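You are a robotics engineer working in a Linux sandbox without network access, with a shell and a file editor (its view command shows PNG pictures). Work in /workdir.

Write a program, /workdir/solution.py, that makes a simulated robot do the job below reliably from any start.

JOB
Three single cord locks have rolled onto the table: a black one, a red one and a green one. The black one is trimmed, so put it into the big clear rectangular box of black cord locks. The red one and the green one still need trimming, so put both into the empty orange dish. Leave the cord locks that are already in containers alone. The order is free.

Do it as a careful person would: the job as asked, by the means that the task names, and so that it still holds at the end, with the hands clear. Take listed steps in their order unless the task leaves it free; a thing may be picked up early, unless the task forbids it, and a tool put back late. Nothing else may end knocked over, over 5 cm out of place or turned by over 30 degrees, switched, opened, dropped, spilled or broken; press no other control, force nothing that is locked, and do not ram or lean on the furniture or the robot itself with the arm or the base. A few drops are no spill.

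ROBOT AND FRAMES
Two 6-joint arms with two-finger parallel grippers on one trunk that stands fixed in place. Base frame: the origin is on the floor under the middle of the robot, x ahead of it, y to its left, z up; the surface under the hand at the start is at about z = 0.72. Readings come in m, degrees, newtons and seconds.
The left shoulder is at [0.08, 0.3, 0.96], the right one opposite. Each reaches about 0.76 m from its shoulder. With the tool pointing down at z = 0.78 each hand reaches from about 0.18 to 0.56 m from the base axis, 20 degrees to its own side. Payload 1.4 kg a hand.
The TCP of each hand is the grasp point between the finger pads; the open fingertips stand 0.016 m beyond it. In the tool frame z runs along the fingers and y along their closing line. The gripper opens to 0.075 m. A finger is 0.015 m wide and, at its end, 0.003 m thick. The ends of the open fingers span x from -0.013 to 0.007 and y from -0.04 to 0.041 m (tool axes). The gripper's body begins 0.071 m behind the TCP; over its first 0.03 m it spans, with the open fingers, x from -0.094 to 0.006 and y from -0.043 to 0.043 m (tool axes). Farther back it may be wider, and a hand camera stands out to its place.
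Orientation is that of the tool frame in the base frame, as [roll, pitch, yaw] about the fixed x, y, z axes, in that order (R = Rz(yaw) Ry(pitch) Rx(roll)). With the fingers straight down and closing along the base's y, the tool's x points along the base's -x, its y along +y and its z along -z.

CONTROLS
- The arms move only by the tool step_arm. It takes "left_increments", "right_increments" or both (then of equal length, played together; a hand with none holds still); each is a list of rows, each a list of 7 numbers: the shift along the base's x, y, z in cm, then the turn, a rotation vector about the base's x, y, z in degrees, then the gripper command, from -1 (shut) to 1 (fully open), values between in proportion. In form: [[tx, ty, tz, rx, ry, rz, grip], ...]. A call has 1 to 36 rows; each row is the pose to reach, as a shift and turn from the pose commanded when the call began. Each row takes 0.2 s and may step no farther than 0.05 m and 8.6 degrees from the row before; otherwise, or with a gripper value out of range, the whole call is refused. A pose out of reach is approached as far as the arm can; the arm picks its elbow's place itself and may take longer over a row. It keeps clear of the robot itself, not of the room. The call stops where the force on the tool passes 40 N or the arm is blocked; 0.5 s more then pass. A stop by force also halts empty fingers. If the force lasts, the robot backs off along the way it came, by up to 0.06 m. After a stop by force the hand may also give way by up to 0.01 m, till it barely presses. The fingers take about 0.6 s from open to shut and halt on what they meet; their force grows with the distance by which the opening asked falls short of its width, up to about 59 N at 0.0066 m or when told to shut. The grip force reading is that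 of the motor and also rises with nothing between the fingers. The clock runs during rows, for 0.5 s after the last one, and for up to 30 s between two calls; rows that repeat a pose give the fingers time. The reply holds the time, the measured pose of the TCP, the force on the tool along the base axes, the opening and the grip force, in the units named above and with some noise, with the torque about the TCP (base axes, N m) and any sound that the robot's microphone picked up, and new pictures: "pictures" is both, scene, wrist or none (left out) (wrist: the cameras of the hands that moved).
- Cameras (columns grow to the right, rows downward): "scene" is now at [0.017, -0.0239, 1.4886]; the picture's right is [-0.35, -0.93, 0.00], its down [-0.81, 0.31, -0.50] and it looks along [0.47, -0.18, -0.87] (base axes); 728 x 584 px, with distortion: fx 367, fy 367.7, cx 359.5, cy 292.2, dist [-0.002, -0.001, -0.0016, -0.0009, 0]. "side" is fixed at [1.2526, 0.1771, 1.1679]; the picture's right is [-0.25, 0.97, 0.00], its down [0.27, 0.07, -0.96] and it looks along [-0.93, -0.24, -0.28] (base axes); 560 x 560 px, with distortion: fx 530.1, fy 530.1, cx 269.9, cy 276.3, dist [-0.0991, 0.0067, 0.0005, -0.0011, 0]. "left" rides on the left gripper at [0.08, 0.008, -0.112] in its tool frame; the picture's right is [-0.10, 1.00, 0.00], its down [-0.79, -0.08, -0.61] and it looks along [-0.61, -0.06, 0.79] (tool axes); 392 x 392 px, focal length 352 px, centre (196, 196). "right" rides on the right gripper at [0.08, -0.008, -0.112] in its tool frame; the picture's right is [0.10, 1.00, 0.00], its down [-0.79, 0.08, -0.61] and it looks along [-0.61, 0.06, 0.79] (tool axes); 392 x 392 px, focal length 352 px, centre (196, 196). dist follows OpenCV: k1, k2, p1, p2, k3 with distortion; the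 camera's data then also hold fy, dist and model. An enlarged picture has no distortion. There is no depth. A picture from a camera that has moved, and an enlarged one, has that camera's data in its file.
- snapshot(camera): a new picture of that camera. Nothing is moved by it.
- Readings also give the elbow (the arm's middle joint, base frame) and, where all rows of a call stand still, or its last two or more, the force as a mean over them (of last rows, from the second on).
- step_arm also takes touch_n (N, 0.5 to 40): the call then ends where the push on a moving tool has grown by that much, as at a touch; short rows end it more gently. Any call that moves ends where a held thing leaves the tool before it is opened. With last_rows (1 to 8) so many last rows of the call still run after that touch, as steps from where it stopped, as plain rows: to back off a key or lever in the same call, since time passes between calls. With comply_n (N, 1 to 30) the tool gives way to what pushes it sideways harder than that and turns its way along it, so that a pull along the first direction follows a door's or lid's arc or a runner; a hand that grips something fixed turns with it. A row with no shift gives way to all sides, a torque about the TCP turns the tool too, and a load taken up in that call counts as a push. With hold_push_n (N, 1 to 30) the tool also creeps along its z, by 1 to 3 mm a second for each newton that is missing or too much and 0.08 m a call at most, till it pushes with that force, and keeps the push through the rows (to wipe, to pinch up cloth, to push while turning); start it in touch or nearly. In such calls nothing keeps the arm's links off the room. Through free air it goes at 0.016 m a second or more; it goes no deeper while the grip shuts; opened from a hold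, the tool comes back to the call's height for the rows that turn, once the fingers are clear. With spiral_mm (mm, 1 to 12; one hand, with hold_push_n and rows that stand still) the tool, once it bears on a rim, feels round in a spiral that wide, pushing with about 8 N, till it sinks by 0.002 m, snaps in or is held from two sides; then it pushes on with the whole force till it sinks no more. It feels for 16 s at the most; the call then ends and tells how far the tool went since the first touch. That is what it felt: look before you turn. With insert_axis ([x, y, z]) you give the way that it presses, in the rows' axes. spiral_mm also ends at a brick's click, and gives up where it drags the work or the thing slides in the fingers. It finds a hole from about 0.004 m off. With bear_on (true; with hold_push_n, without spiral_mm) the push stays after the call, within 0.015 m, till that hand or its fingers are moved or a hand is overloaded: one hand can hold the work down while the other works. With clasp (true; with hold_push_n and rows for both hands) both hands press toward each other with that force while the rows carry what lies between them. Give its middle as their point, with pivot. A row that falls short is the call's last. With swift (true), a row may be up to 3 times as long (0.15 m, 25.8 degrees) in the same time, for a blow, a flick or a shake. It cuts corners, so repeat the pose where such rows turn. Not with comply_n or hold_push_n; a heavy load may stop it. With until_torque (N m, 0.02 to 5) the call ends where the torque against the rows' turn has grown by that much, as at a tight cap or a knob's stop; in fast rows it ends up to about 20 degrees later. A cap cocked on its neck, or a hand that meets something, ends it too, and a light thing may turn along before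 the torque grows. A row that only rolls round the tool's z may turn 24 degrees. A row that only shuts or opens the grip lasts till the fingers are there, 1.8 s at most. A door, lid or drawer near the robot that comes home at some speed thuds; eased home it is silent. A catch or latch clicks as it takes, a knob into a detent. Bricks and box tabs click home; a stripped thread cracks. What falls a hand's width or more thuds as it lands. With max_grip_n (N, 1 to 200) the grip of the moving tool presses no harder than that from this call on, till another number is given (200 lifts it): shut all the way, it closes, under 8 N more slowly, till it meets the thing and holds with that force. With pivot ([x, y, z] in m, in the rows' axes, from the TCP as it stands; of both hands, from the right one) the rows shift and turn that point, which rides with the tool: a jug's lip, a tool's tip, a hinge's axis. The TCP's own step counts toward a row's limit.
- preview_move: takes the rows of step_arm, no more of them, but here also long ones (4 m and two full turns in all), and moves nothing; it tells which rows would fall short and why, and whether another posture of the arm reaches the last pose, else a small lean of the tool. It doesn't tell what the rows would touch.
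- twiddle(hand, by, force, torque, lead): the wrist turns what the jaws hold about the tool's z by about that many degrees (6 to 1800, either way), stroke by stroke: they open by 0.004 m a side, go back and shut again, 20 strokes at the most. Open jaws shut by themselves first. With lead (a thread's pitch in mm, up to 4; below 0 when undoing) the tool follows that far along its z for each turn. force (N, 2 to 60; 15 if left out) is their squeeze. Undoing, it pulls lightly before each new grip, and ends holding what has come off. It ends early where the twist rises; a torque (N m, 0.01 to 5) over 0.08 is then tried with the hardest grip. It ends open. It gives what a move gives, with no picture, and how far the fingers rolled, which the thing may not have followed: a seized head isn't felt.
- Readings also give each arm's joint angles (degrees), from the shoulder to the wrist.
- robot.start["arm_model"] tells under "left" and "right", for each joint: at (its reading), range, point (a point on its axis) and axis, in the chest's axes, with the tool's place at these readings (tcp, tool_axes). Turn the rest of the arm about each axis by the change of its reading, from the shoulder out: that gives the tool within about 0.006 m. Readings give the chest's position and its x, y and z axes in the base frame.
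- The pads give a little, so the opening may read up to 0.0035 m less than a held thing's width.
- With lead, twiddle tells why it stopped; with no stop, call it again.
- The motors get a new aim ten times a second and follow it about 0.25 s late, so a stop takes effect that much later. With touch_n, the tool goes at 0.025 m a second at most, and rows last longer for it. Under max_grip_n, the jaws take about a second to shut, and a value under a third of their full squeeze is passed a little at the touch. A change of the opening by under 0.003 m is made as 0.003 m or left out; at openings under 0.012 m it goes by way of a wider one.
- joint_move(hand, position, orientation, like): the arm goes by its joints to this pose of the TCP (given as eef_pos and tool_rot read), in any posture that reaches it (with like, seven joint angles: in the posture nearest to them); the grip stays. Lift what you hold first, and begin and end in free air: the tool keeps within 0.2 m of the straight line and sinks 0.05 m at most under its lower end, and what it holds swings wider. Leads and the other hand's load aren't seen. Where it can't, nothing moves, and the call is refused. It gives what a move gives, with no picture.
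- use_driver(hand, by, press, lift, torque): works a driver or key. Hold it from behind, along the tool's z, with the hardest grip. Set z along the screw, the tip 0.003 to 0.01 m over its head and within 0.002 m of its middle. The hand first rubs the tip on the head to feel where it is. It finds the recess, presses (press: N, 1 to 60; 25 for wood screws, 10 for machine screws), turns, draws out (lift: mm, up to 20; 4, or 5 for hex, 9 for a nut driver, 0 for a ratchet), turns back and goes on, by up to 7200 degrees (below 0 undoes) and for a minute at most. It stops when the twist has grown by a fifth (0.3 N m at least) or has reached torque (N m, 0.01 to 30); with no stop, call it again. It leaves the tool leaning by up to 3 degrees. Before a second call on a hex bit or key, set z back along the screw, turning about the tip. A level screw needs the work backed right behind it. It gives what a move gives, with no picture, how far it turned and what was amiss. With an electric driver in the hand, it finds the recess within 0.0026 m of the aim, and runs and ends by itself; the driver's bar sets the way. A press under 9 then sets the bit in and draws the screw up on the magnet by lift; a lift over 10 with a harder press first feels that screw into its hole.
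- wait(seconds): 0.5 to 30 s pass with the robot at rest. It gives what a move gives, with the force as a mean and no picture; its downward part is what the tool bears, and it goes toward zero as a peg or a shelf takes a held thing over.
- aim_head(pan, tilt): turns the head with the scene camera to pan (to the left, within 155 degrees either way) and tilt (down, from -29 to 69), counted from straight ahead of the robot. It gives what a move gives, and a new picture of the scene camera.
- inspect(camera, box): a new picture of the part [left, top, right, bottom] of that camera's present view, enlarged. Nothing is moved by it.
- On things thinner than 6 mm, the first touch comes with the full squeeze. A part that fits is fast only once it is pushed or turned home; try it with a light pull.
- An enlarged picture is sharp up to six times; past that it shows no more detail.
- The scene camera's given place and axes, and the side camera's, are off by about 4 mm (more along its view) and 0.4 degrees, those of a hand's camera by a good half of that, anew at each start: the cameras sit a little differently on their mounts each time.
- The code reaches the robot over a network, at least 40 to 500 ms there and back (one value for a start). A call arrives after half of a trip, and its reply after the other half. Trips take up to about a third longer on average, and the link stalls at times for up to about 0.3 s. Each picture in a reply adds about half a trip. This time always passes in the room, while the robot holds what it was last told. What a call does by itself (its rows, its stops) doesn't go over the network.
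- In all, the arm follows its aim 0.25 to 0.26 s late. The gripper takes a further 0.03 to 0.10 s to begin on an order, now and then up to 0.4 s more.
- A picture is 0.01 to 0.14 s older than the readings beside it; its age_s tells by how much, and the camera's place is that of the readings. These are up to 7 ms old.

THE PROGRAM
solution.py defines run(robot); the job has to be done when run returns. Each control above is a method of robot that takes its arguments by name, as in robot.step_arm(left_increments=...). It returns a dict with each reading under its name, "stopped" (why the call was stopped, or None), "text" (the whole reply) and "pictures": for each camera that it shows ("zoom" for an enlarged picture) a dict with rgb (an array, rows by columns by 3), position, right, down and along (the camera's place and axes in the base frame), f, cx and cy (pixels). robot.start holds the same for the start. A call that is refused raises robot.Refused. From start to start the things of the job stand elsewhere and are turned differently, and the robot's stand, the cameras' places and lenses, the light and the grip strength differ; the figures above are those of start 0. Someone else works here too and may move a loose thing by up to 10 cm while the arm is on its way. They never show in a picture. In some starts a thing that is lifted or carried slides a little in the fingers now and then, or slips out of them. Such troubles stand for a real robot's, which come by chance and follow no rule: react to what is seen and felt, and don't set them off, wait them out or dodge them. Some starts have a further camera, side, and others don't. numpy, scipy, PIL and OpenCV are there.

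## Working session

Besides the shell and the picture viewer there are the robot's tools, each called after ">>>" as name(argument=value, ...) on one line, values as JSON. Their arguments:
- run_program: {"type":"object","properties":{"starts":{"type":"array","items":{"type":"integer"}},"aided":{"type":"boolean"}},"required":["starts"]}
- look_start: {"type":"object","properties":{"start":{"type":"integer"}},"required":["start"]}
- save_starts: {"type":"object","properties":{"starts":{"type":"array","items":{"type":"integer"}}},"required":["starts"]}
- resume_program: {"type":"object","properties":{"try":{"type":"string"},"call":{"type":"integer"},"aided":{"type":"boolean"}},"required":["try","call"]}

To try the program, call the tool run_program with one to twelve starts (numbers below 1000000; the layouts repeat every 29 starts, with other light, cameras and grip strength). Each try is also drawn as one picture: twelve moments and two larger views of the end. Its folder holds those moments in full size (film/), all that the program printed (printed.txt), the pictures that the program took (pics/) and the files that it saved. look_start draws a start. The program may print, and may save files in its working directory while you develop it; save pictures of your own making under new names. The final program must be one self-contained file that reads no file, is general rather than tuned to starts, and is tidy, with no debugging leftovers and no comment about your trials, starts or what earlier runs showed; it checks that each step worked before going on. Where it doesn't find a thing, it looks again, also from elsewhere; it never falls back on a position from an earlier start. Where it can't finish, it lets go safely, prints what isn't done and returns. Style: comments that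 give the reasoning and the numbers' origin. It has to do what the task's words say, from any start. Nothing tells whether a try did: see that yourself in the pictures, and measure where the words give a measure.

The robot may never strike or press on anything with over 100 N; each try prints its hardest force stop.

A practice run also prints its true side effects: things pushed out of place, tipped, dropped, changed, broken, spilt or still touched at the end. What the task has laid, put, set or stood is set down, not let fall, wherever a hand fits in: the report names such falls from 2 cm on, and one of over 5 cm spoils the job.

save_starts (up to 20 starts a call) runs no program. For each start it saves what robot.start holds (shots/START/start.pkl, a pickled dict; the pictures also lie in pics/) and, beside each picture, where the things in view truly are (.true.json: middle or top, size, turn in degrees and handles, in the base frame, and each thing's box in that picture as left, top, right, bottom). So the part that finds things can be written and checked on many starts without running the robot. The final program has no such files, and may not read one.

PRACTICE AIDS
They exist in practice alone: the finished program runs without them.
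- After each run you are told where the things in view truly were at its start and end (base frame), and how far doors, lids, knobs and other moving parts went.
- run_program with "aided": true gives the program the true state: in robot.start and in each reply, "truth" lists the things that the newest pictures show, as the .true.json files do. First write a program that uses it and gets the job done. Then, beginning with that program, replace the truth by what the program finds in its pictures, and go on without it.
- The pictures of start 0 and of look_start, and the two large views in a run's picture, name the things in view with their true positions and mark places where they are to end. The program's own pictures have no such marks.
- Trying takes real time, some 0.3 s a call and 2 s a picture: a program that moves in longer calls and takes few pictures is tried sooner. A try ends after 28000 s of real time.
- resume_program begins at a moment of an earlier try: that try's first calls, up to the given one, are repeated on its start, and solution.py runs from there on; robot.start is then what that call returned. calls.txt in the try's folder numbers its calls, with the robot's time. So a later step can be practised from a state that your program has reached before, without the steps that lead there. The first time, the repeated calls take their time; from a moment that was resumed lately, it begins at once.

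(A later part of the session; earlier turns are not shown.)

```bash
cd /workdir; sed -n 420,860p solution.py
```

```text
    dark = np.clip(0.5 * (np.median(pale[radius < 0.9]) + np.median(pale[beside])) - pale, -0.3, 0.3)
    scores, azimuths = [], np.arange(0, 360, 4)
    for azimuth in np.radians(azimuths):
        axis = in_plane(azimuth, 0.0)
        ring = CAP_R * circle(12) @ np.array([np.cross(UP, axis), UP])
        outline = np.vstack([ring + CAP_END * axis, 0.8 * ring + 0.007 * axis]) @ plane.T
        mask = np.zeros(pale.shape, np.uint8)
        cv2.fillConvexPoly(mask, cv2.convexHull(np.round(outline * scale + 40).astype(np.int32)), 1)
        scores.append(dark[beside & (mask > 0)].sum())
    return float(azimuths[np.argmax(scores)])


def find_fingertips(pic, gap):
    """How far the hand's camera sits from its given place, or None; all in tool axes.

    Each fingertip's outline is slid over the picture till it lies on the edge
    from dark to bright; the two shifts and their difference give all three axes.
    """
    bright = np.log(cv2.GaussianBlur(pic["rgb"][..., 0].astype(np.float32), (0, 0), 1.0) + 10)
    pixel = pic["f"] / 0.15 / 1000  # pixels to a millimetre at the fingertips
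    steps = np.arange(-7, 7.01, 0.125) * pixel
    shifts = np.stack(np.meshgrid(steps, steps), -1).reshape(-1, 2)
    tips, seen = [], []
    for sign in (-1, 1):
        # Outer edge, end and back edge of a finger in mm, as measured in the hand camera's pictures.
        outline = np.array([[7.0, 4.2, 0], [5.0, 2.9, 16], [4.6, 0.1, 16], [-5.6, 0.1, 16], [-11.7, 0.1, 7.5]]) / 1000
        outline[:, 1] = sign * (outline[:, 1] + gap / 2)
        corners = project(pic, outline)
        part = np.linspace(0.1, 0.9, 6)[:, None, None]
        points = (corners[:-1] + part * np.diff(corners, axis=0)).reshape(-1, 2)
        normals = np.tile(unit(np.diff(corners, axis=0))[:, ::-1] * [1, -1], (6, 1))
        normals *= np.sign(dot(normals, points - corners.mean(0)))[:, None] * 0.4 * pixel
        rise = sample(bright, points + shifts[:, None] + normals) - sample(bright, points + shifts[:, None] - normals)
        score = np.tanh(rise / 0.4).mean(1)
        if score.max() < 0.5:
            return None
        tips.append(outline[2])
        seen.append(corners[2] + shifts[score.argmax()])
    fit = least_squares(lambda mm: (project(pic, tips - mm / 1000) - seen).ravel() / pixel, np.zeros(3))
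    return fit.x / 1000 if abs(fit.fun).max() < 0.5 and abs(fit.x).max() < 12 else None


# ------------------------------------------------------------------------ arm

OPEN_GAP = 0.03  # 7 mm to spare on each side of a lock
GRIP_N = 12  # ample for two grams, and gentle on the plastic
CLOSING_N = 6  # under 8 N the jaws shut slowly, and do not flick the lock away
# How far the joints' true angles may lie from their readings (together 2 to 6
# degrees at the hand), and the TCP from where the head camera would place it.
OFFSET_SPREAD = np.radians([0.8, 1.0, 1.5, 2.8, 2.0, 2.0])
PLACE_SPREAD = np.array([0.008, 0.008, 0.004])
# A joint that reverses stands still for this much of its command, held by
# friction. These are the least amounts: more would make it overshoot.
PLAY = np.radians([0.5, 1.2, 0.2, 0.1, 0.1, 0.1])
ROW_TURNS = np.radians([4, 3.5, 5, 7, 7, 7])  # of each joint in a row; faster, the soft arm swings


class Setback(Exception):
    """A step did not work; the job goes on from a new look at the table."""


class Doubt(Setback):
    """Nothing has failed, but the head has to look at the table before the hand goes on."""


class Arm:
    """One arm, moved and seen in the frame in which the head camera finds things."""

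    def __init__(self, robot, side):
        self.robot, self.side = robot, side
        self.grip = 1.0
        self.lead = np.zeros(6)  # of the command over each joint, within its play
        self.note(robot.start)
        self.home = self.reading
        pic, (pos, rot) = robot.start["pictures"][side], self.reading
        self.size = pic["rgb"].shape
        self.lens = {key: pic[key] for key in ("f", "cx", "cy")}
        self.mount = {key: pic[key] @ rot for key in AXES}
        self.mount["position"] = (pic["position"] - pos) @ rot
        self.mount_errors = []
        self.sightings = {}  # for each lock, pairs of a reading and its place in tool axes
        self.calibrate()

    def note(self, reply):
        angles = reply[self.side + "_tool_rot"]
        self.reading = (np.array(reply[self.side + "_eef_pos"]),
                        Rotation.from_euler("xyz", angles, degrees=True).as_matrix())
        self.gap = reply[self.side + "_finger_gap"]
        self.push_up = reply[self.side + "_contact_force"][2]

    def corrected(self, reading, errors):
        """The true pose for a reading, given six joint offsets and a shift."""
        q = inverse(self.side, *reading)[0]
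        pos, rot, _ = forward(self.side, np.array([q, q + errors[:6]]))
        return reading[0] + pos[1] - pos[0] + errors[6:], rot[1]

    def calibrate(self):
        """Fit the errors so that the locks seen from the hand lie where the head saw them."""
        def misfits(errors):
            rows = [errors[:6] / OFFSET_SPREAD, (self.corrected(self.home, errors)[0] - self.home[0]) / PLACE_SPREAD]
            for lock, views in self.sightings.items():
                poses = [self.corrected(reading, errors) for reading, _ in views]
                places = np.array([pos + rot @ (seen + self.mount_error)
                                   for (pos, rot), (_, seen) in zip(poses, views)])
                # The hand's views agree with each other better than with the
                # head's, and across the line of sight better than along it.
                sight = unit(poses[-1][1] @ (views[-1][1] - self.mount["position"]))
                spread = places - places.mean(0)
                spread -= 0.7 * np.outer(spread @ sight, sight)
                rows += [spread.ravel() / 0.0006, (places.mean(0) - lock.pos) / 0.002]
            return np.concatenate(rows)

        self.errors = least_squares(misfits, np.zeros(9), x_scale=0.01, loss="soft_l1").x

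    @property
    def pose(self):
        return self.corrected(self.reading, self.errors)

    @property
    def mount_error(self):
        return np.median(self.mount_errors, 0) if self.mount_errors else np.zeros(3)

    @property
    def holds(self):
        """A lock is 13 to 21 mm across, and the pads give a little."""
        return self.grip < -0.9 and 0.009 < self.gap < 0.024

    def joints(self, pos, rot, bend=LEAST_BEND):
        """True joint angles for a true pose; the bend that counts is the one that the robot reads."""
        return inverse(self.side, pos - self.errors[6:], rot, bend - self.errors[2])

    def at_ease(self, pos, rot):
        """The pose, turned to keep the wrist off its stops and drawn in to keep the elbow bent."""
        for _ in range(4):
            q = self.joints(pos, rot, EASY_BEND)[0]
            q[3:] = np.clip(q[3:], *JOINT_RANGE[:, 3:])
            reached, rot, _ = forward(self.side, q)
        return reached + self.errors[6:], rot

    def check_mount(self, pic):
        """Measure the camera's place against the fingertips, if they stand out."""
        error = find_fingertips({**pic, **self.mount}, self.gap)
        if error is not None:
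            self.mount_errors.append(error)

    def camera(self, pic=None):
        """A picture of the hand's camera (or its whole view) from its true place."""
        pos, rot = self.pose
        axes = {key: rot @ self.mount[key] for key in AXES}
        return {**(pic or self.lens), **axes, "position": pos + rot @ (self.mount["position"] + self.mount_error)}

    def zoom(self, points, margin):
        """An enlarged picture; its data also tell where the arm has come to rest."""
        pic = enlarge(self.robot, self.side, self.camera(), self.size, points, margin)
        rot = sum(np.outer(pic[key], self.mount[key]) for key in AXES)
        self.reading = (pic["position"] - rot @ self.mount["position"], Rotation.from_matrix(rot).as_matrix())
        return self.camera(pic)

    def step(self, rows, force=GRIP_N):
        """Play rows of shift (cm) and turn (degrees); a stopped call is a setback."""
        rows = [[float(value) for value in row] + [self.grip] for row in rows]
        reply = self.robot.step_arm(**{self.side + "_increments": rows}, max_grip_n=force)
        self.note(reply)
        if reply["stopped"]:
            raise Setback(f"the {self.side} arm stopped: {reply['stopped']}")

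    def set_gap(self, gap, sink=0.0):
        self.grip = gap / 0.0375 - 1
        self.step([[0, 0, -100 * sink, 0, 0, 0]] * 6, CLOSING_N if gap == 0 else GRIP_N)

    def drive(self, path):
        """Play a row for each set of true joint angles, leading them by their play.

        Rows count from the present reading, which takes out the sag so far.
        """
        path = np.vstack([inverse(self.side, *self.reading)[0], path - self.errors[:6]])
        leads = [self.lead]
        for change in np.diff(path, axis=0):
            leads.append(np.clip(leads[-1] + PLAY * change / np.radians(0.08), -PLAY / 2, PLAY / 2))
        self.lead = leads[-1]
        pos, rot, _ = forward(self.side, path + leads)
        self.step(np.c_[100 * (pos[1:] - pos[0]), Rotation.from_matrix(rot[1:] @ rot[0].T).as_rotvec(degrees=True)])

    def line(self, start, end, bow=0.0, bend=LEAST_BEND):
        """Joint angles along a straight or sideways bowed way between two poses.

        The tool turns as the joints would, which keeps them off their stops.
        """
        (a, _), (b, _) = start, end
        qa, qb = self.joints(*start)[0], self.joints(*end)[0]
        length = np.linalg.norm(b - a) + 2 * abs(bow)
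        count = int(max(length / 0.01, np.degrees(abs(qb - qa)[[0, 3, 4, 5]]).max() / 2)) + 2
        part = np.linspace(0, 1, count)[:, None]
        aside = unit(np.cross(UP, b - a) + 1e-9)
        pos = a + part * (b - a) + bow * np.sin(np.pi * part) * aside
        return self.joints(pos, forward(self.side, qa + part * (qb - qa))[1], bend)[0]

    def follow(self, path, pace):
        """Move through closely spaced joint angles, at most pace a row, easing in and out."""
        path = np.vstack([self.joints(*self.pose)[0], path])
        pos, rot, _ = forward(self.side, path)
        turns = Rotation.from_matrix(rot)
        need = np.max([np.linalg.norm(np.diff(pos, axis=0), axis=-1) / pace,
                       np.degrees((turns[1:] * turns[:-1].inv()).magnitude()) / 6,
                       (abs(np.diff(path, axis=0)) / ROW_TURNS).max(1)], 0)
        rows_so_far = np.r_[0, np.cumsum(need + 1e-9)]
        strides = np.convolve(np.ones(int(rows_so_far[-1]) + 1), np.ones(3))
        places = rows_so_far[-1] * np.cumsum(strides) / strides.sum()
        q = np.stack([np.interp(places, rows_so_far, angles) for angles in path.T], -1)
        for part in np.array_split(q, len(q) // 36 + 1):
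            self.drive(part)
            # A row out of reach ends a call without counting as a stop.
            if np.linalg.norm(self.pose[0] - self.errors[6:] - forward(self.side, part[-1])[0]) > 0.05:
                raise Setback(f"the {self.side} arm did not get where it was sent")

    def go(self, pos, rot, within=0.005):
        """Go straight to a near pose in free air; friction and sag can leave a first move 2 cm off."""
        within += max(self.joints(pos, rot)[1], 0)
        for _ in range(3):
            if np.linalg.norm(self.pose[0] - pos) > within:
                self.follow(self.line(self.pose, (pos, rot)), 0.012)
        if np.linalg.norm(self.pose[0] - pos) > within + 0.012:
            raise Setback(f"the {self.side} arm did not get where it was sent")

    def way(self, in_tool, target):
        pos, rot = self.pose
        return target - pos - rot @ in_tool

    def creep(self, in_tool, target, within, patience=0.016):
        """Bring a point of the tool to a target in steps that make any touch a soft one.

        Only shoulder and wrist take part: friction makes shoulder and elbow
        start one after the other, which would swing the hand by a centimetre.
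        Gives up once so much command has had no effect, and returns that amount:
        pushing on against a thing would only wind up the soft wrist.
        """
        nudges = 0.001 * np.eye(6)[[1, 3, 4]]
        swallowed = 0.0
        for _ in range(8 + int(np.linalg.norm(self.way(in_tool, target)) / 0.003)):
            way = self.way(in_tool, target)
            length = np.linalg.norm(way)
            if 0 < way[2] < 0.004:  # a little too low is not worth reversing the shoulder
                way[2] = 0
            if (abs(way) < within).all() or swallowed > patience or (swallowed > 0.003 and self.push_up > 7):
                break
            now, stride = self.joints(*self.pose)[0], min(np.linalg.norm(way), 0.005)
            pos, rot, _ = forward(self.side, np.vstack([now, now + nudges]))
            places = pos + rot @ in_tool
            change = np.linalg.solve((places[1:] - places[0]).T, stride * unit(way)) @ nudges
            self.drive((now + change * min(1, np.radians(3) / abs(change).max()))[None])
            gained = length - np.linalg.norm(self.way(in_tool, target))
            swallowed = swallowed + stride if gained < 0.4 * stride else 0.0
        return swallowed

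    def lower(self, in_tool, target, within):
        """Creep to just over a target, then straight down; tells whether something was in the way.

        Moving jaws shake the joints on by some millimetres the way they last
        went. So this ends going down, and a push is taken off again.
        """
        way = self.way(in_tool, target)
        if np.linalg.norm(way[:2]) > 1.5 * within or way[2] < -0.008:
            if way[2] > -0.009:
                self.creep(in_tool, target + 0.013 * UP, 0.004)
            self.creep(in_tool, target + 0.005 * UP, np.array([within, within, 0.003]))
        below = at_height(target - self.way(in_tool, target), target[2])
        swallowed = self.creep(in_tool, below, np.array([np.inf, np.inf, 0.0007]), 0.006)
        if swallowed > 0.003:
            self.step([[0, 0, 100 * swallowed, 0, 0, 0]])
        return swallowed > 0.003


# ------------------------------------------------------------------- planning

# The attitudes to choose from: azimuth, lean and incline in degrees. A lean
# past 52 degrees would bring the hand's camera down on the table.
AZIMUTH, LEAN, INCLINE = (angles.ravel() for angles in np.meshgrid(
    np.arange(-180, 180, 7.5), np.r_[-30:40:5, 40:53:2], np.arange(-42, 43, 7)))
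ATTITUDES = attitude(AZIMUTH, LEAN, INCLINE)
RELEASE_GAP = 0.024  # enough to let go; a narrow hand has more room
BACK_OFF = 0.07  # from the grasp to the first look: a lock 5 cm off is still in view


@dataclass
class Plan:
    cost: float  # 1 stands for a slight drawback, 10 for a grave one
    pos: np.ndarray = None  # the TCP's
    rot: np.ndarray = None
    spot: np.ndarray = None  # the lock's middle


def cheapest(plans):
    return min(plans, key=lambda plan: plan.cost, default=Plan(np.inf))


@dataclass
class Room:
    dish: np.ndarray  # x, y
    box: Box
    locks: list
    table: ConvexHull = None  # of all that was seen standing on the table

    @property
    def colours(self):
        return {lock.colour for lock in self.locks}

    def in_dish(self, points):
        """A lock rolls down onto the floor; one that is farther out lies under the sloping wall."""
        return np.linalg.norm(points[..., :2] - self.dish, axis=-1) < DISH_FLOOR_R + 2 * LOCK_R

    def resting(self, xy):
        """The middle of a lock that lies at x, y."""
        return at_height(xy, (FLOOR if self.in_dish(xy) else TABLE) + LOCK_MID)

    def on_table(self, points):
        """The least distance that there can be to the table's edge."""
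        planes = self.table.equations
        return -(points[..., :2] @ planes[:, :2].T + planes[:, 2]).max(-1)

    def distance(self, points, but=None):
        """From points to the box's walls, the dish's wall, the robot's trunk and the locks, but one.

        That to a lock counts double, as nudging one does no harm.
        """
        z = points[..., 2]
        out = self.box.outside(points)
        wall = np.maximum(out, -out - BOX_RIM - BOX_TAPER * np.maximum(BOX_TOP - z, 0))
        box = np.hypot(np.maximum(wall, 0), np.maximum(z - BOX_TOP, 0))
        radius = np.linalg.norm(points[..., :2] - self.dish, axis=-1)
        rim = np.hypot(np.maximum(radius - DISH_R, 0), np.maximum(z - DISH_TOP, 0))
        slope = (z - FLOOR + DISH_FLOOR_R - radius) * 0.7  # its wall rises at 45 degrees
        trunk = np.hypot(np.maximum(points[..., 0] - TRUNK_X, 0), np.maximum(z - TRUNK_TOP, 0))
        nearest = np.min([box, np.maximum(rim, slope * (radius < DISH_R)), trunk], 0)
        for lock in self.locks:
            if lock is not but:
                nearest = np.minimum(nearest, 2 * (np.linalg.norm(points - lock.pos, axis=-1) - CAP_END))
        return nearest

    def clearance(self, arm, q, gap, but=None, every=1):
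        """The least room round the hand and the forearm for each set of joint angles.

        Testing only every so many spheres gives a quick upper bound.
        """
        pos, rot, (elbow, pitch, wrist) = forward(arm.side, q)
        hand = hand_spheres(arm.side, gap)[::-every]
        links = np.stack([(wrist + pitch) / 2, pitch, 0.75 * pitch + 0.25 * elbow, (pitch + elbow) / 2], 1)
        points = np.concatenate([pos[:, None] + hand[:, :3] @ rot.transpose(0, 2, 1), links], 1) + arm.errors[6:]
        radii = np.r_[hand[:, 3], [0.04] * 4]
        room = self.distance(points, but) - radii
        # The fingers are meant to come down to the table or the heap; nothing behind them is.
        behind = np.r_[hand[:, 2] < -0.05, [True] * 4]
        ground = np.where(self.box.outside(points[:, behind]) < 0, HEAP, TABLE)
        return np.minimum(room.min(1), (points[:, behind, 2] - radii[behind] - ground).min(1))


def tightness(clearance):
    """The cost of little room; 3 cm cover all errors, 1 cm the calibrated ones."""
    return np.where(clearance > 0.002, (np.maximum(0.03 - clearance, 0) / 0.01) ** 2, np.inf)


def approach_costs(arm, room, lock, spot, pos, rots):
    """A grasp also needs room where its approach begins, and a free view from the hand's camera."""
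    hover = arm.joints(pos - BACK_OFF * rots[..., 2], rots, EASY_BEND)[0]
    sight = spot + unit(pos + rots @ arm.mount["position"] - spot)[:, None] * np.arange(0.01, 0.1, 0.01)[:, None]
    hidden = np.clip(1 - room.distance(sight, lock).min(1) / LOCK_R, 0, 2)
    return 0.5 * tightness(room.clearance(arm, hover, OPEN_GAP, lock)) + 6 * hidden


def best_pose(arm, room, spots, spot_costs, grips, costs, but=None, grasping=False):
    """The best of all attitudes that bring the grip point to one of the spots.

    grips holds that point in tool axes and costs the cost, for each attitude.
    """
    best, gap = Plan(np.inf), OPEN_GAP if grasping else RELEASE_GAP
    chosen = np.isfinite(costs)
    rots, costs = ATTITUDES[chosen], costs[chosen]
    offsets = (rots @ np.broadcast_to(grips, (len(chosen), 3))[chosen, :, None])[..., 0]
    now = arm.joints(*arm.pose)[0]
    for k in np.argsort(spot_costs):
        if spot_costs[k] + costs.min(initial=np.inf) >= best.cost:
            break
        pos = spots[k] - offsets
        q, beyond = arm.joints(pos, rots)
        # The last 14 mm of reach cost more, as the straight elbow moves in jerks. A pose
        # just out of reach is kept: the arm may prove longer once calibrated.
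        total = spot_costs[k] + costs + (np.maximum(beyond + 0.014, 0) / 0.006) ** 2
        total += 0.3 * abs(q - now)[:, 4:].sum(1) + np.where((beyond < 0.025) & within_stops(q), 0, np.inf)
        hopeful = np.flatnonzero(total < best.cost)
        bound = total[hopeful] + tightness(room.clearance(arm, q[hopeful], gap, but, every=12))
        order = np.argsort(bound)
        for first in range(0, len(order), 100):
            if bound[order[first]] >= best.cost:
                break
            part = hopeful[order[first:first + 100]]
            full = total[part] + tightness(room.clearance(arm, q[part], gap, but))
            if grasping:
                full += approach_costs(arm, room, but, spots[k], pos[part], rots[part])
            i = full.argmin()
            if full[i] < best.cost:
                best = Plan(full[i], pos[part[i]], rots[part[i]], spots[k])
    return best


def grip_points(rots):
    """Where a lock on the table lies between the open pads, in tool axes.

    Their lowest corner is then 1.5 mm over the table, and the lock's middle
    is as far from the pad's end as from its lower edge.
    """
    down = -rots[..., 2, :]
    height = LOCK_MID - 0.0015 - abs(down[..., 1]) * (OPEN_GAP / 2 + 0.002)
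    inset = height / (abs(down[..., 0]) + np.maximum(down[..., 2], 0.1))
    return np.stack([np.sign(down[..., 0]) * (TIP_HALF - inset), 0 * inset, TIP - inset], -1)


def azimuth_of(rot):
    return np.degrees(np.arctan2(-rot[0, 1], rot[1, 1]))


def plunger_cost(plunger, azimuth):
    """Pads that close along the plunger meet its cap first and may spin the lock."""
    return 2.5 * np.clip((abs((plunger - azimuth + 90) % 180 - 90) - 20) / 35, 0, 1)


def grasp_costs():
    """Upright and level is best; an incline leaves little of the pads on the ball."""
    return np.where(abs(INCLINE) < 22, (LEAN / 45) ** 2 + (INCLINE / 6) ** 2, np.inf)


def plan_grasp(arm, room, lock, failures):
    """The best grasp; one from a side that has failed before counts as worse."""
    costs = grasp_costs() + plunger_cost(lock.plunger, AZIMUTH)
    for side, colour, azimuth in failures:
        if (side, colour) == (arm.side, lock.colour):
            costs += 2 * (abs((AZIMUTH - azimuth + 180) % 360 - 180) < 20)
    return best_pose(arm, room, [lock.pos], [0.0], grip_points(ATTITUDES), costs, lock, grasping=True)


def tilt_costs(grasp):
    """A lock that is set down tilted rolls back onto its flat, so keep it level if possible."""
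    return np.degrees(np.arccos(np.clip(ATTITUDES[:, 2] @ grasp.rot[2], -1, 1))) / 40
```

```bash
cd /workdir; sed -n 860,1262p solution.py
```

```text
    return np.degrees(np.arccos(np.clip(ATTITUDES[:, 2] @ grasp.rot[2], -1, 1))) / 40


def plan_dish(arm, room, lock, grasp, grip):
    """A place on the dish's flat floor, apart from a lock that is there."""
    spots = at_height(room.dish + 0.022 * circle(8), FLOOR + LOCK_MID)
    return best_pose(arm, room, spots, np.zeros(len(spots)), grip, tilt_costs(grasp), lock)


def plan_box(arm, room, grip):
    """A place on the heap in the box. Letting go above it is the price of room over the near rim."""
    inner = BOX_HALF - 0.05
    xy = room.box.centre + np.stack(np.meshgrid(*np.linspace(-inner, inner, 8).T), -1).reshape(-1, 2) @ room.box.axes
    falls = {0.003: 0.0, 0.012: 1.0, 0.022: 4.5, 0.032: 8.0}  # and their costs; from 2 cm on it is no setting down
    spots = np.vstack([at_height(xy, HEAP + LOCK_MID + fall) for fall in falls])
    # Attitudes that the wrist cannot take at the box's middle are not worth trying.
    middle = at_height(room.box.centre, HEAP)
    usable = within_stops(arm.joints(middle, ATTITUDES)[0]) & (AZIMUTH % 15 == 0)
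    costs = np.where(usable, (LEAN / 60) ** 2, np.inf)
    return best_pose(arm, room, spots, np.repeat(list(falls.values()), len(xy)), grip, costs)


def plan_relay(giver, taker, room, lock, grasp, grip):
    """Where and how one arm lays a lock on the table so that the other can take it well."""
    spots = at_height(grid(*TABLE_AREA, 0.025).reshape(-1, 2), TABLE + LOCK_MID)
    free = (room.on_table(spots) > 0.02) & (room.distance(spots, lock) > 0.035)
    spots = spots[free & (room.box.outside(spots) > 0) & ~room.in_dish(spots)]
    spot_costs = 5 * np.linalg.norm(spots - lock.pos, axis=-1) + 40 * np.maximum(0.05 - room.on_table(spots), 0)
    take = best_pose(taker, room, spots, spot_costs, grip_points(ATTITUDES), grasp_costs(), lock, grasping=True)
    if take.pos is None:
        return take
    plunger = lock.plunger + AZIMUTH - azimuth_of(grasp.rot)  # it turns with the hand
    costs = 8 * tilt_costs(grasp) + plunger_cost(plunger, azimuth_of(take.rot))
    return best_pose(giver, room, [take.spot], [take.cost], grip, costs, lock)


def travel(arm, room, goal, but=None, carrying=False):
    """Go up, across and down, by the lowest way that has room all along.

    A lock that slips should have a short fall, and onto the table.
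    """
    start = arm.pose
    best, best_cost = None, np.inf
    for height in np.arange(min(max(start[0][2], goal[0][2], TABLE + 0.07), TABLE + 0.25), TABLE + 0.26, 0.015):
        up, over = (arm.at_ease(at_height(pos, height), rot) for pos, rot in (start, goal))
        for bow in np.linalg.norm(up[0] - over[0]) * np.array([0, -0.15, 0.15, -0.3, 0.3]):
            across = arm.line(up, over, bow, EASY_BEND)
            cost = 10 * height + 3 * abs(bow)
            cost += 20 * min(tightness(room.clearance(arm, across, arm.gap, but).min()), 50)
            if carrying:
                cost += 50 * max(-room.on_table(forward(arm.side, across)[0] + arm.errors[6:]).min(), 0)
            if cost < best_cost:
                best, best_cost = (up, across, over), cost
    up, across, over = best
    if best_cost > 200:  # a graze, or the lock carried far beyond the table
        raise Setback(f"no clear way for the {arm.side} arm")
    arm.go(*up, within=0.008)
    arm.follow(across, 0.025 if carrying else 0.03)
    arm.go(*over, within=0.012)
    arm.go(*goal, within=0.008)


# ------------------------------------------------------------------------ job

HEAD_AIMS = ((-5, 57), (20, 50), (-30, 50))  # pan, tilt: the usual one takes in the whole table
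ROUNDS = 14  # four are needed when nothing goes amiss


class Job:
    def __init__(self, robot):
        self.robot = robot
        self.arms = [Arm(robot, side) for side in SIDE]
        self.head = self.head_aim = self.room = None
        self.stood = []  # x, y of all that was seen standing on the table
        self.open = set(COLOURS)  # the locks that are not known to be in place
        self.approach = None  # the arm and the lock of a grasp that has not succeeded
        self.failures = []  # side, colour and azimuth of each grasp that did not work
        self.relays = 0  # how often the black lock was laid down for the other arm
        self.last_over_box = False  # the black lock left the hand where it could only get into the box

    # Looking

    def aim_head(self, aim):
        if aim != self.head_aim:
            self.head = self.robot.aim_head(pan=aim[0], tilt=aim[1])["pictures"]["scene"]
            self.head_aim = aim

    def head_zoom(self, points, margin):
        return enlarge(self.robot, "scene", self.head, self.head["rgb"].shape, points, margin)

    def overview(self):
        (x0, y0), (x1, y1) = TABLE_AREA
        return self.head_zoom(at_height([[x0, y0], [x0, y1], [x1, y0], [x1, y1]], TABLE), 0.0)

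    def find_locks(self, pic, zoom, wanted, by_head):
        """Add the wanted locks to the room: each likely spot of a wide picture gets a close look."""
        room = self.room
        for colour in sorted(wanted - room.colours):
            spots = [xy for xy in loose_spots(pic, colour) if self.may_be_loose(pic, xy)]
            for xy in spots[:5]:
                guess = room.resting(xy)
                close = zoom(guess[None], 0.05)
                middle = find_lock(close, guess, LOCK_R, colour)
                if middle is None:
                    continue
                # Its size tells whether it lies at the table's height; the outline gives that to some per cent.
                sight = middle - close["position"]
                scale = (guess[2] - close["position"][2]) / sight[2]
                if abs(scale - 1) < 0.13:
                    pos = close["position"] + scale * sight
                    room.locks.append(Lock(colour, pos, plunger_azimuth(close, middle, colour), by_head))
                    break

    def may_be_loose(self, pic, xy):
        """Within an arm's 0.76 m, and not one of the heap in the box."""
        on_heap = xy + (pic["position"][:2] - xy) * (HEAP - TABLE) / (pic["position"][2] - TABLE)
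        in_box = self.room.box.outside(np.array([xy, on_heap])).min() < -BOX_RIM
        return not in_box and min(np.linalg.norm(xy - turret(side)[:2]) for side in SIDE) < 0.76

    def survey(self):
        """Find dish, box and locks afresh, with the arms out of the way."""
        dish = box = None
        for aim in HEAD_AIMS:
            self.aim_head(aim)
            pic = self.overview()
            dish = find_dish(pic) if dish is None else dish
            box = box or find_box(pic)
            if dish is not None and box:
                break
        else:
            raise Setback("the dish or the box is not to be seen")
        self.room = room = Room(dish, box, [])
        self.stood += [*box.corners(0.02), *(dish + DISH_FLOOR_R * circle(12))]
        room.table = ConvexHull(self.stood)
        # In the wide picture a lock hardly stands out from the dish. The black one
        # is sought even when it should be in the box, as a check that it is not outside.
        for view in (self.head_zoom(at_height([dish], TABLE), DISH_R), pic):
            self.find_locks(view, self.head_zoom, set(COLOURS), True)
        wanted = self.open | {"red", "green"}
        for aim in HEAD_AIMS[::-1]:
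            if wanted - room.colours:
                self.aim_head(aim)
                self.find_locks(self.overview(), self.head_zoom, wanted, True)
        self.aim_head(HEAD_AIMS[0])
        self.drop_false_sightings()
        for arm in self.arms:
            if wanted - room.colours:
                self.search_from_hand(arm, wanted)
        self.stood += [lock.pos[:2] for lock in room.locks]
        room.table = ConvexHull(self.stood)
        placed = {lock.colour for lock in room.locks if lock.colour != "black" and room.in_dish(lock.pos)}
        self.last_over_box = self.last_over_box and "black" not in room.colours
        if self.last_over_box:
            placed.add("black")
        self.open = (wanted | room.colours) - placed

    def containers_moved(self):
        """Someone else may shift the dish or the box while a hand is on its way.

        A change of under 12 mm lies within the plans' margins, and may come from an arm in the view.
        """
        room, pic = self.room, self.overview()
        dish, box = find_dish(pic), find_box(pic, room.box)
        moved = False
        if dish is not None and np.linalg.norm(dish - room.dish) > 0.012:
            for lock in room.locks:
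                if room.in_dish(lock.pos):
                    lock.pos = lock.pos + at_height(dish - room.dish, 0)
            room.dish, moved = dish, True
        if box and abs(box.outside(room.box.corners())).max() > 0.012:
            room.box, moved = box, True
        return moved

    def search_from_hand(self, arm, wanted):
        """Look down from a hand, for locks that a rim hides from the head."""
        for inward in (0, 25, 50):
            azimuth = -SIDE[arm.side] * inward
            pos = turret(arm.side) + 0.3 * in_plane(np.radians(azimuth), 0.0)
            travel(arm, self.room, (pos, attitude(azimuth, -10, 0)[0]))
            pic = self.robot.inspect(camera=arm.side, box=[0, 0, arm.size[1], arm.size[0]])["pictures"]["zoom"]
            self.find_locks(arm.camera(pic), arm.zoom, wanted, False)
            if wanted <= self.room.colours:
                break
        self.park(arm)

    def sight(self, arm, lock, expected, reach):
        """The lock in tool axes, from the hand's camera; the view also calibrates the arm."""
        pos, rot = arm.pose
        tips = pos + np.array([[0, -arm.gap / 2, TIP], [0, arm.gap / 2, TIP]]) @ rot.T
        pic = arm.zoom(np.vstack([tips, expected + reach * circle(8) @ rot.T[:2]]), 0.016)
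        arm.check_mount(pic)
        found = find_lock(arm.camera(pic), expected, reach, lock.colour)
        if found is not None and reach < 0.02:  # the range is as good as the ball is large
            closer = fit_ball(arm.zoom(found[None], 0.014), found)
            found = found if closer is None else closer
        if found is None or np.linalg.norm(found - expected) > 1.5 * reach:
            raise Setback(f"the {lock.colour} lock is no longer where it was")
        pos, rot = arm.pose
        in_tool = (found - pos) @ rot
        if lock.by_head:
            arm.sightings.setdefault(lock, []).append((arm.reading, in_tool - arm.mount_error))
            arm.calibrate()
            # Either the arm was off, or someone has moved the lock: only the head can tell.
            if np.linalg.norm(found - expected) > 0.012:
                if find_lock(self.head_zoom(lock.pos[None], 0.05), lock.pos, 0.005, lock.colour) is None:
                    raise Doubt(f"the {lock.colour} lock may have been moved")
        return in_tool

    def drop_false_sightings(self):
        """Views of a lock that was moved during an approach would spoil the calibration."""
        if self.approach:
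            arm, old = self.approach
            if all(np.linalg.norm(lock.pos - old.pos) > 0.004 for lock in self.room.locks):
                arm.sightings.pop(old, None)
                arm.calibrate()
        self.approach = None

    # Moving

    def park(self, arm):
        """High and turned outward, where the arm hides nothing from the head."""
        azimuth = 28 * SIDE[arm.side]
        pos = at_height(turret(arm.side) + 0.33 * in_plane(np.radians(azimuth), 0.0), TABLE + 0.2)
        goal = (pos, attitude(azimuth, 0, 0)[0])
        if np.linalg.norm(arm.pose[0] - pos) < 0.04:
            return
        if self.room:
            travel(arm, self.room, goal)
        else:
            raised = (at_height(arm.pose[0], pos[2]), arm.pose[1])
            arm.follow(np.vstack([arm.line(arm.pose, raised), arm.line(raised, goal)]), 0.025)

    def hover(self, arm, lock):
        """Plan a grasp and go to where its approach begins, unless the hand is about there."""
        grasp = plan_grasp(arm, self.room, lock, self.failures)
        if grasp.pos is None:
            raise Setback(f"no room or reach to grasp the {lock.colour} lock")
        goal = arm.at_ease(grasp.pos - BACK_OFF * grasp.rot[:, 2], grasp.rot)
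        if np.linalg.norm(arm.pose[0] - goal[0]) > 0.04 or dot(arm.pose[1], goal[1]).sum() < 2.9:  # 18 degrees
            travel(arm, self.room, goal)
        return grasp

    def pick(self, arm, lock):
        """Take a lock; gives the grasp and the lock's place in tool axes."""
        self.approach = (arm, lock)
        arm.set_gap(OPEN_GAP)
        self.hover(arm, lock)
        in_tool = self.sight(arm, lock, lock.pos, 0.05)
        target = arm.pose[0] + arm.pose[1] @ in_tool
        if not lock.by_head:
            lock.pos = target
        self.containers_moved()
        grasp = self.hover(arm, lock)  # anew, now that the arm's true reach is known
        arm.go(target + 0.028 * UP - grasp.rot @ grip_points(grasp.rot), grasp.rot)
        in_tool = self.sight(arm, lock, target, 0.018)
        pos, rot = arm.pose
        target = pos + rot @ in_tool
        arm.creep(grip_points(rot), target + 0.014 * UP, 0.003)
        touched = False
        for tries_left in (3, 2, 1, 0):
            in_tool = self.sight(arm, lock, target, 0.012)
            pos, rot = arm.pose
            target, grip = pos + rot @ in_tool, grip_points(rot)
            miss = rot @ (in_tool - grip)
            # At the ball's height the pads reach 5 mm or more to either side.
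            if np.linalg.norm(miss[:2]) < 0.0027 and miss[2] > (-0.0025 if touched else -0.0015):
                break
            if not tries_left:
                if np.linalg.norm(miss) > 0.0045:  # the pads' edges would flip it away
                    raise Setback(f"the fingers do not get round the {lock.colour} lock")
                break
            touched = arm.lower(grip, target, 0.0015)
        arm.set_gap(0.0, sink=max(-miss[2], 0))
        if not arm.holds:
            raise Setback(f"the fingers missed the {lock.colour} lock")
        self.approach = None
        return Plan(0.0, pos, rot, target), in_tool * [1, 0, 1]

    def carry(self, arm, lock, plan, above):
        """Bring the held lock to that height above its place."""
        travel(arm, self.room, arm.at_ease(plan.pos + above * UP, plan.rot), lock, carrying=True)
        if not arm.holds:
            raise Setback(f"the {lock.colour} lock slipped out")

    def set_down(self, arm, plan, grip):
        """Lower the lock from above its place till it all but bears, and let go."""
        with suppress(Setback):  # a lock that turns in the pads as it lands stops the call; the height decides
            arm.lower(grip, plan.spot + 0.002 * UP, 0.004)
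        pos, rot = arm.pose
        if (pos + rot @ grip - plan.spot)[2] > 0.015:
            raise Setback("the hand met something on its way down")
        arm.set_gap(RELEASE_GAP)

    def to_dish(self, arm, lock, grasp, grip):
        """Each delivery plans from a fresh look; over a container, the head looks once more."""
        self.containers_moved()
        for _ in range(3):
            plan = plan_dish(arm, self.room, lock, grasp, grip)
            if plan.pos is None:
                raise Setback("no room or reach in the dish")
            self.carry(arm, lock, plan, 0.05)
            if not self.containers_moved():
                return self.set_down(arm, plan, grip)
        raise Setback("the dish does not stay put")

    def to_box(self, arm, lock, grasp, grip):
        self.containers_moved()
        for _ in range(3):
            plan = plan_box(arm, self.room, grip)
            if plan.pos is None:
                raise Setback("no room or reach in the box")
            try:
                self.carry(arm, lock, plan, BOX_TOP + 0.035 - plan.spot[2])
            finally:
                self.last_over_box = self.room.box.outside(arm.pose[0]) < 0
            if not self.containers_moved():
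                arm.go(plan.pos + 0.035 * UP, plan.rot)
                self.set_down(arm, plan, grip)
                return self.open.discard("black")
        raise Setback("the box does not stay put")

    def to_table(self, arm, lock, grasp, grip):
        self.containers_moved()
        taker = self.arms[1 - self.arms.index(arm)]
        plan = plan_relay(arm, taker, self.room, lock, grasp, grip)
        if plan.pos is None:
            raise Setback("no free spot that both arms reach")
        self.carry(arm, lock, plan, 0.03)
        self.set_down(arm, plan, grip)
        self.relays += 1

    # Deciding

    def options(self, lock, grasps):
        """Each way to take a lock on toward its place, as (cost, arm, delivery)."""
        room = self.room
        if lock.colour == "black":
            nominal = grip_points(attitude(0, 20, 0)[0])
            boxes = [plan_box(arm, room, nominal).cost for arm in self.arms]
        for i, (arm, grasp) in enumerate(zip(self.arms, grasps)):
            if grasp.pos is None:
                continue
            grip = grip_points(grasp.rot)
            if lock.colour != "black":
                yield grasp.cost + plan_dish(arm, room, lock, grasp, grip).cost, arm, self.to_dish
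                continue
            yield grasp.cost + boxes[i], arm, self.to_box
            if boxes[1 - i] < boxes[i]:
                relay = plan_relay(arm, self.arms[1 - i], room, lock, grasp, grip)
                yield grasp.cost + relay.cost + boxes[1 - i] + 4 * self.relays, arm, self.to_table

    def choose(self):
        """The lock that is easiest to grasp comes next: each one gone leaves more room for the rest."""
        waiting = [(lock, [plan_grasp(arm, self.room, lock, self.failures) for arm in self.arms])
                   for lock in self.room.locks if lock.colour in self.open]
        for lock, grasps in sorted(waiting, key=lambda entry: cheapest(entry[1]).cost):
            options = sorted(self.options(lock, grasps), key=lambda option: option[0])
            if options and np.isfinite(options[0][0]):
                return lock, *options[0][1:]
        raise Setback("no lock is both seen and within reach")

    def move_one(self):
        """Take one lock a step on. If it cannot be delivered, it goes back where it was."""
        lock, arm, deliver = self.choose()
        try:
            grasp, grip = self.pick(arm, lock)
        except Setback as setback:
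            if not isinstance(setback, Doubt):
                self.failures.append((arm.side, lock.colour, azimuth_of(arm.pose[1])))
            raise
        try:
            deliver(arm, lock, grasp, grip)
        except Setback:
            if arm.holds:
                self.carry(arm, lock, grasp, 0.03)
                self.set_down(arm, grasp, grip)
            raise

    def clear_hands(self):
        """Let go safely, as low as the hand gets, and move both arms out of the way."""
        for arm in self.arms:
            if arm.holds:
                arm.lower(TIP * UP, at_height(arm.pose[0] + TIP * arm.pose[1][:, 2], TABLE), 0.01)
            if arm.grip < -0.9:
                arm.set_gap(RELEASE_GAP)
            self.park(arm)


def run(robot):
    job = Job(robot)
    for rounds_left in range(ROUNDS, -1, -1):
        try:
            job.clear_hands()
            job.survey()
            if not job.open or not rounds_left:
                break
            job.move_one()
        except (Setback, robot.Refused) as setback:
            print("Setback:", setback)
    if job.open:
        print("Not done: the", " and the ".join(sorted(job.open)), "cord lock could not be put in place.")
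    else:
        print("Done: the black cord lock is in the box, the red and the green one are in the dish.")
```

```bash
cd /workdir; python3 -c "
from PIL import Image
ns=['182','183','215','216']
ims=[Image.open(f'runs/042_start108/pics/{n}_zoom.png').convert('RGB').resize((450,450)) for n in ns]
W=Image.new('RGB',(900,900))
for i,im in enumerate(ims): W.paste(im,((i%2)*450,(i//2)*450))
W.save('/tmp/miss108.png')
"
```

```text
(no output)
```

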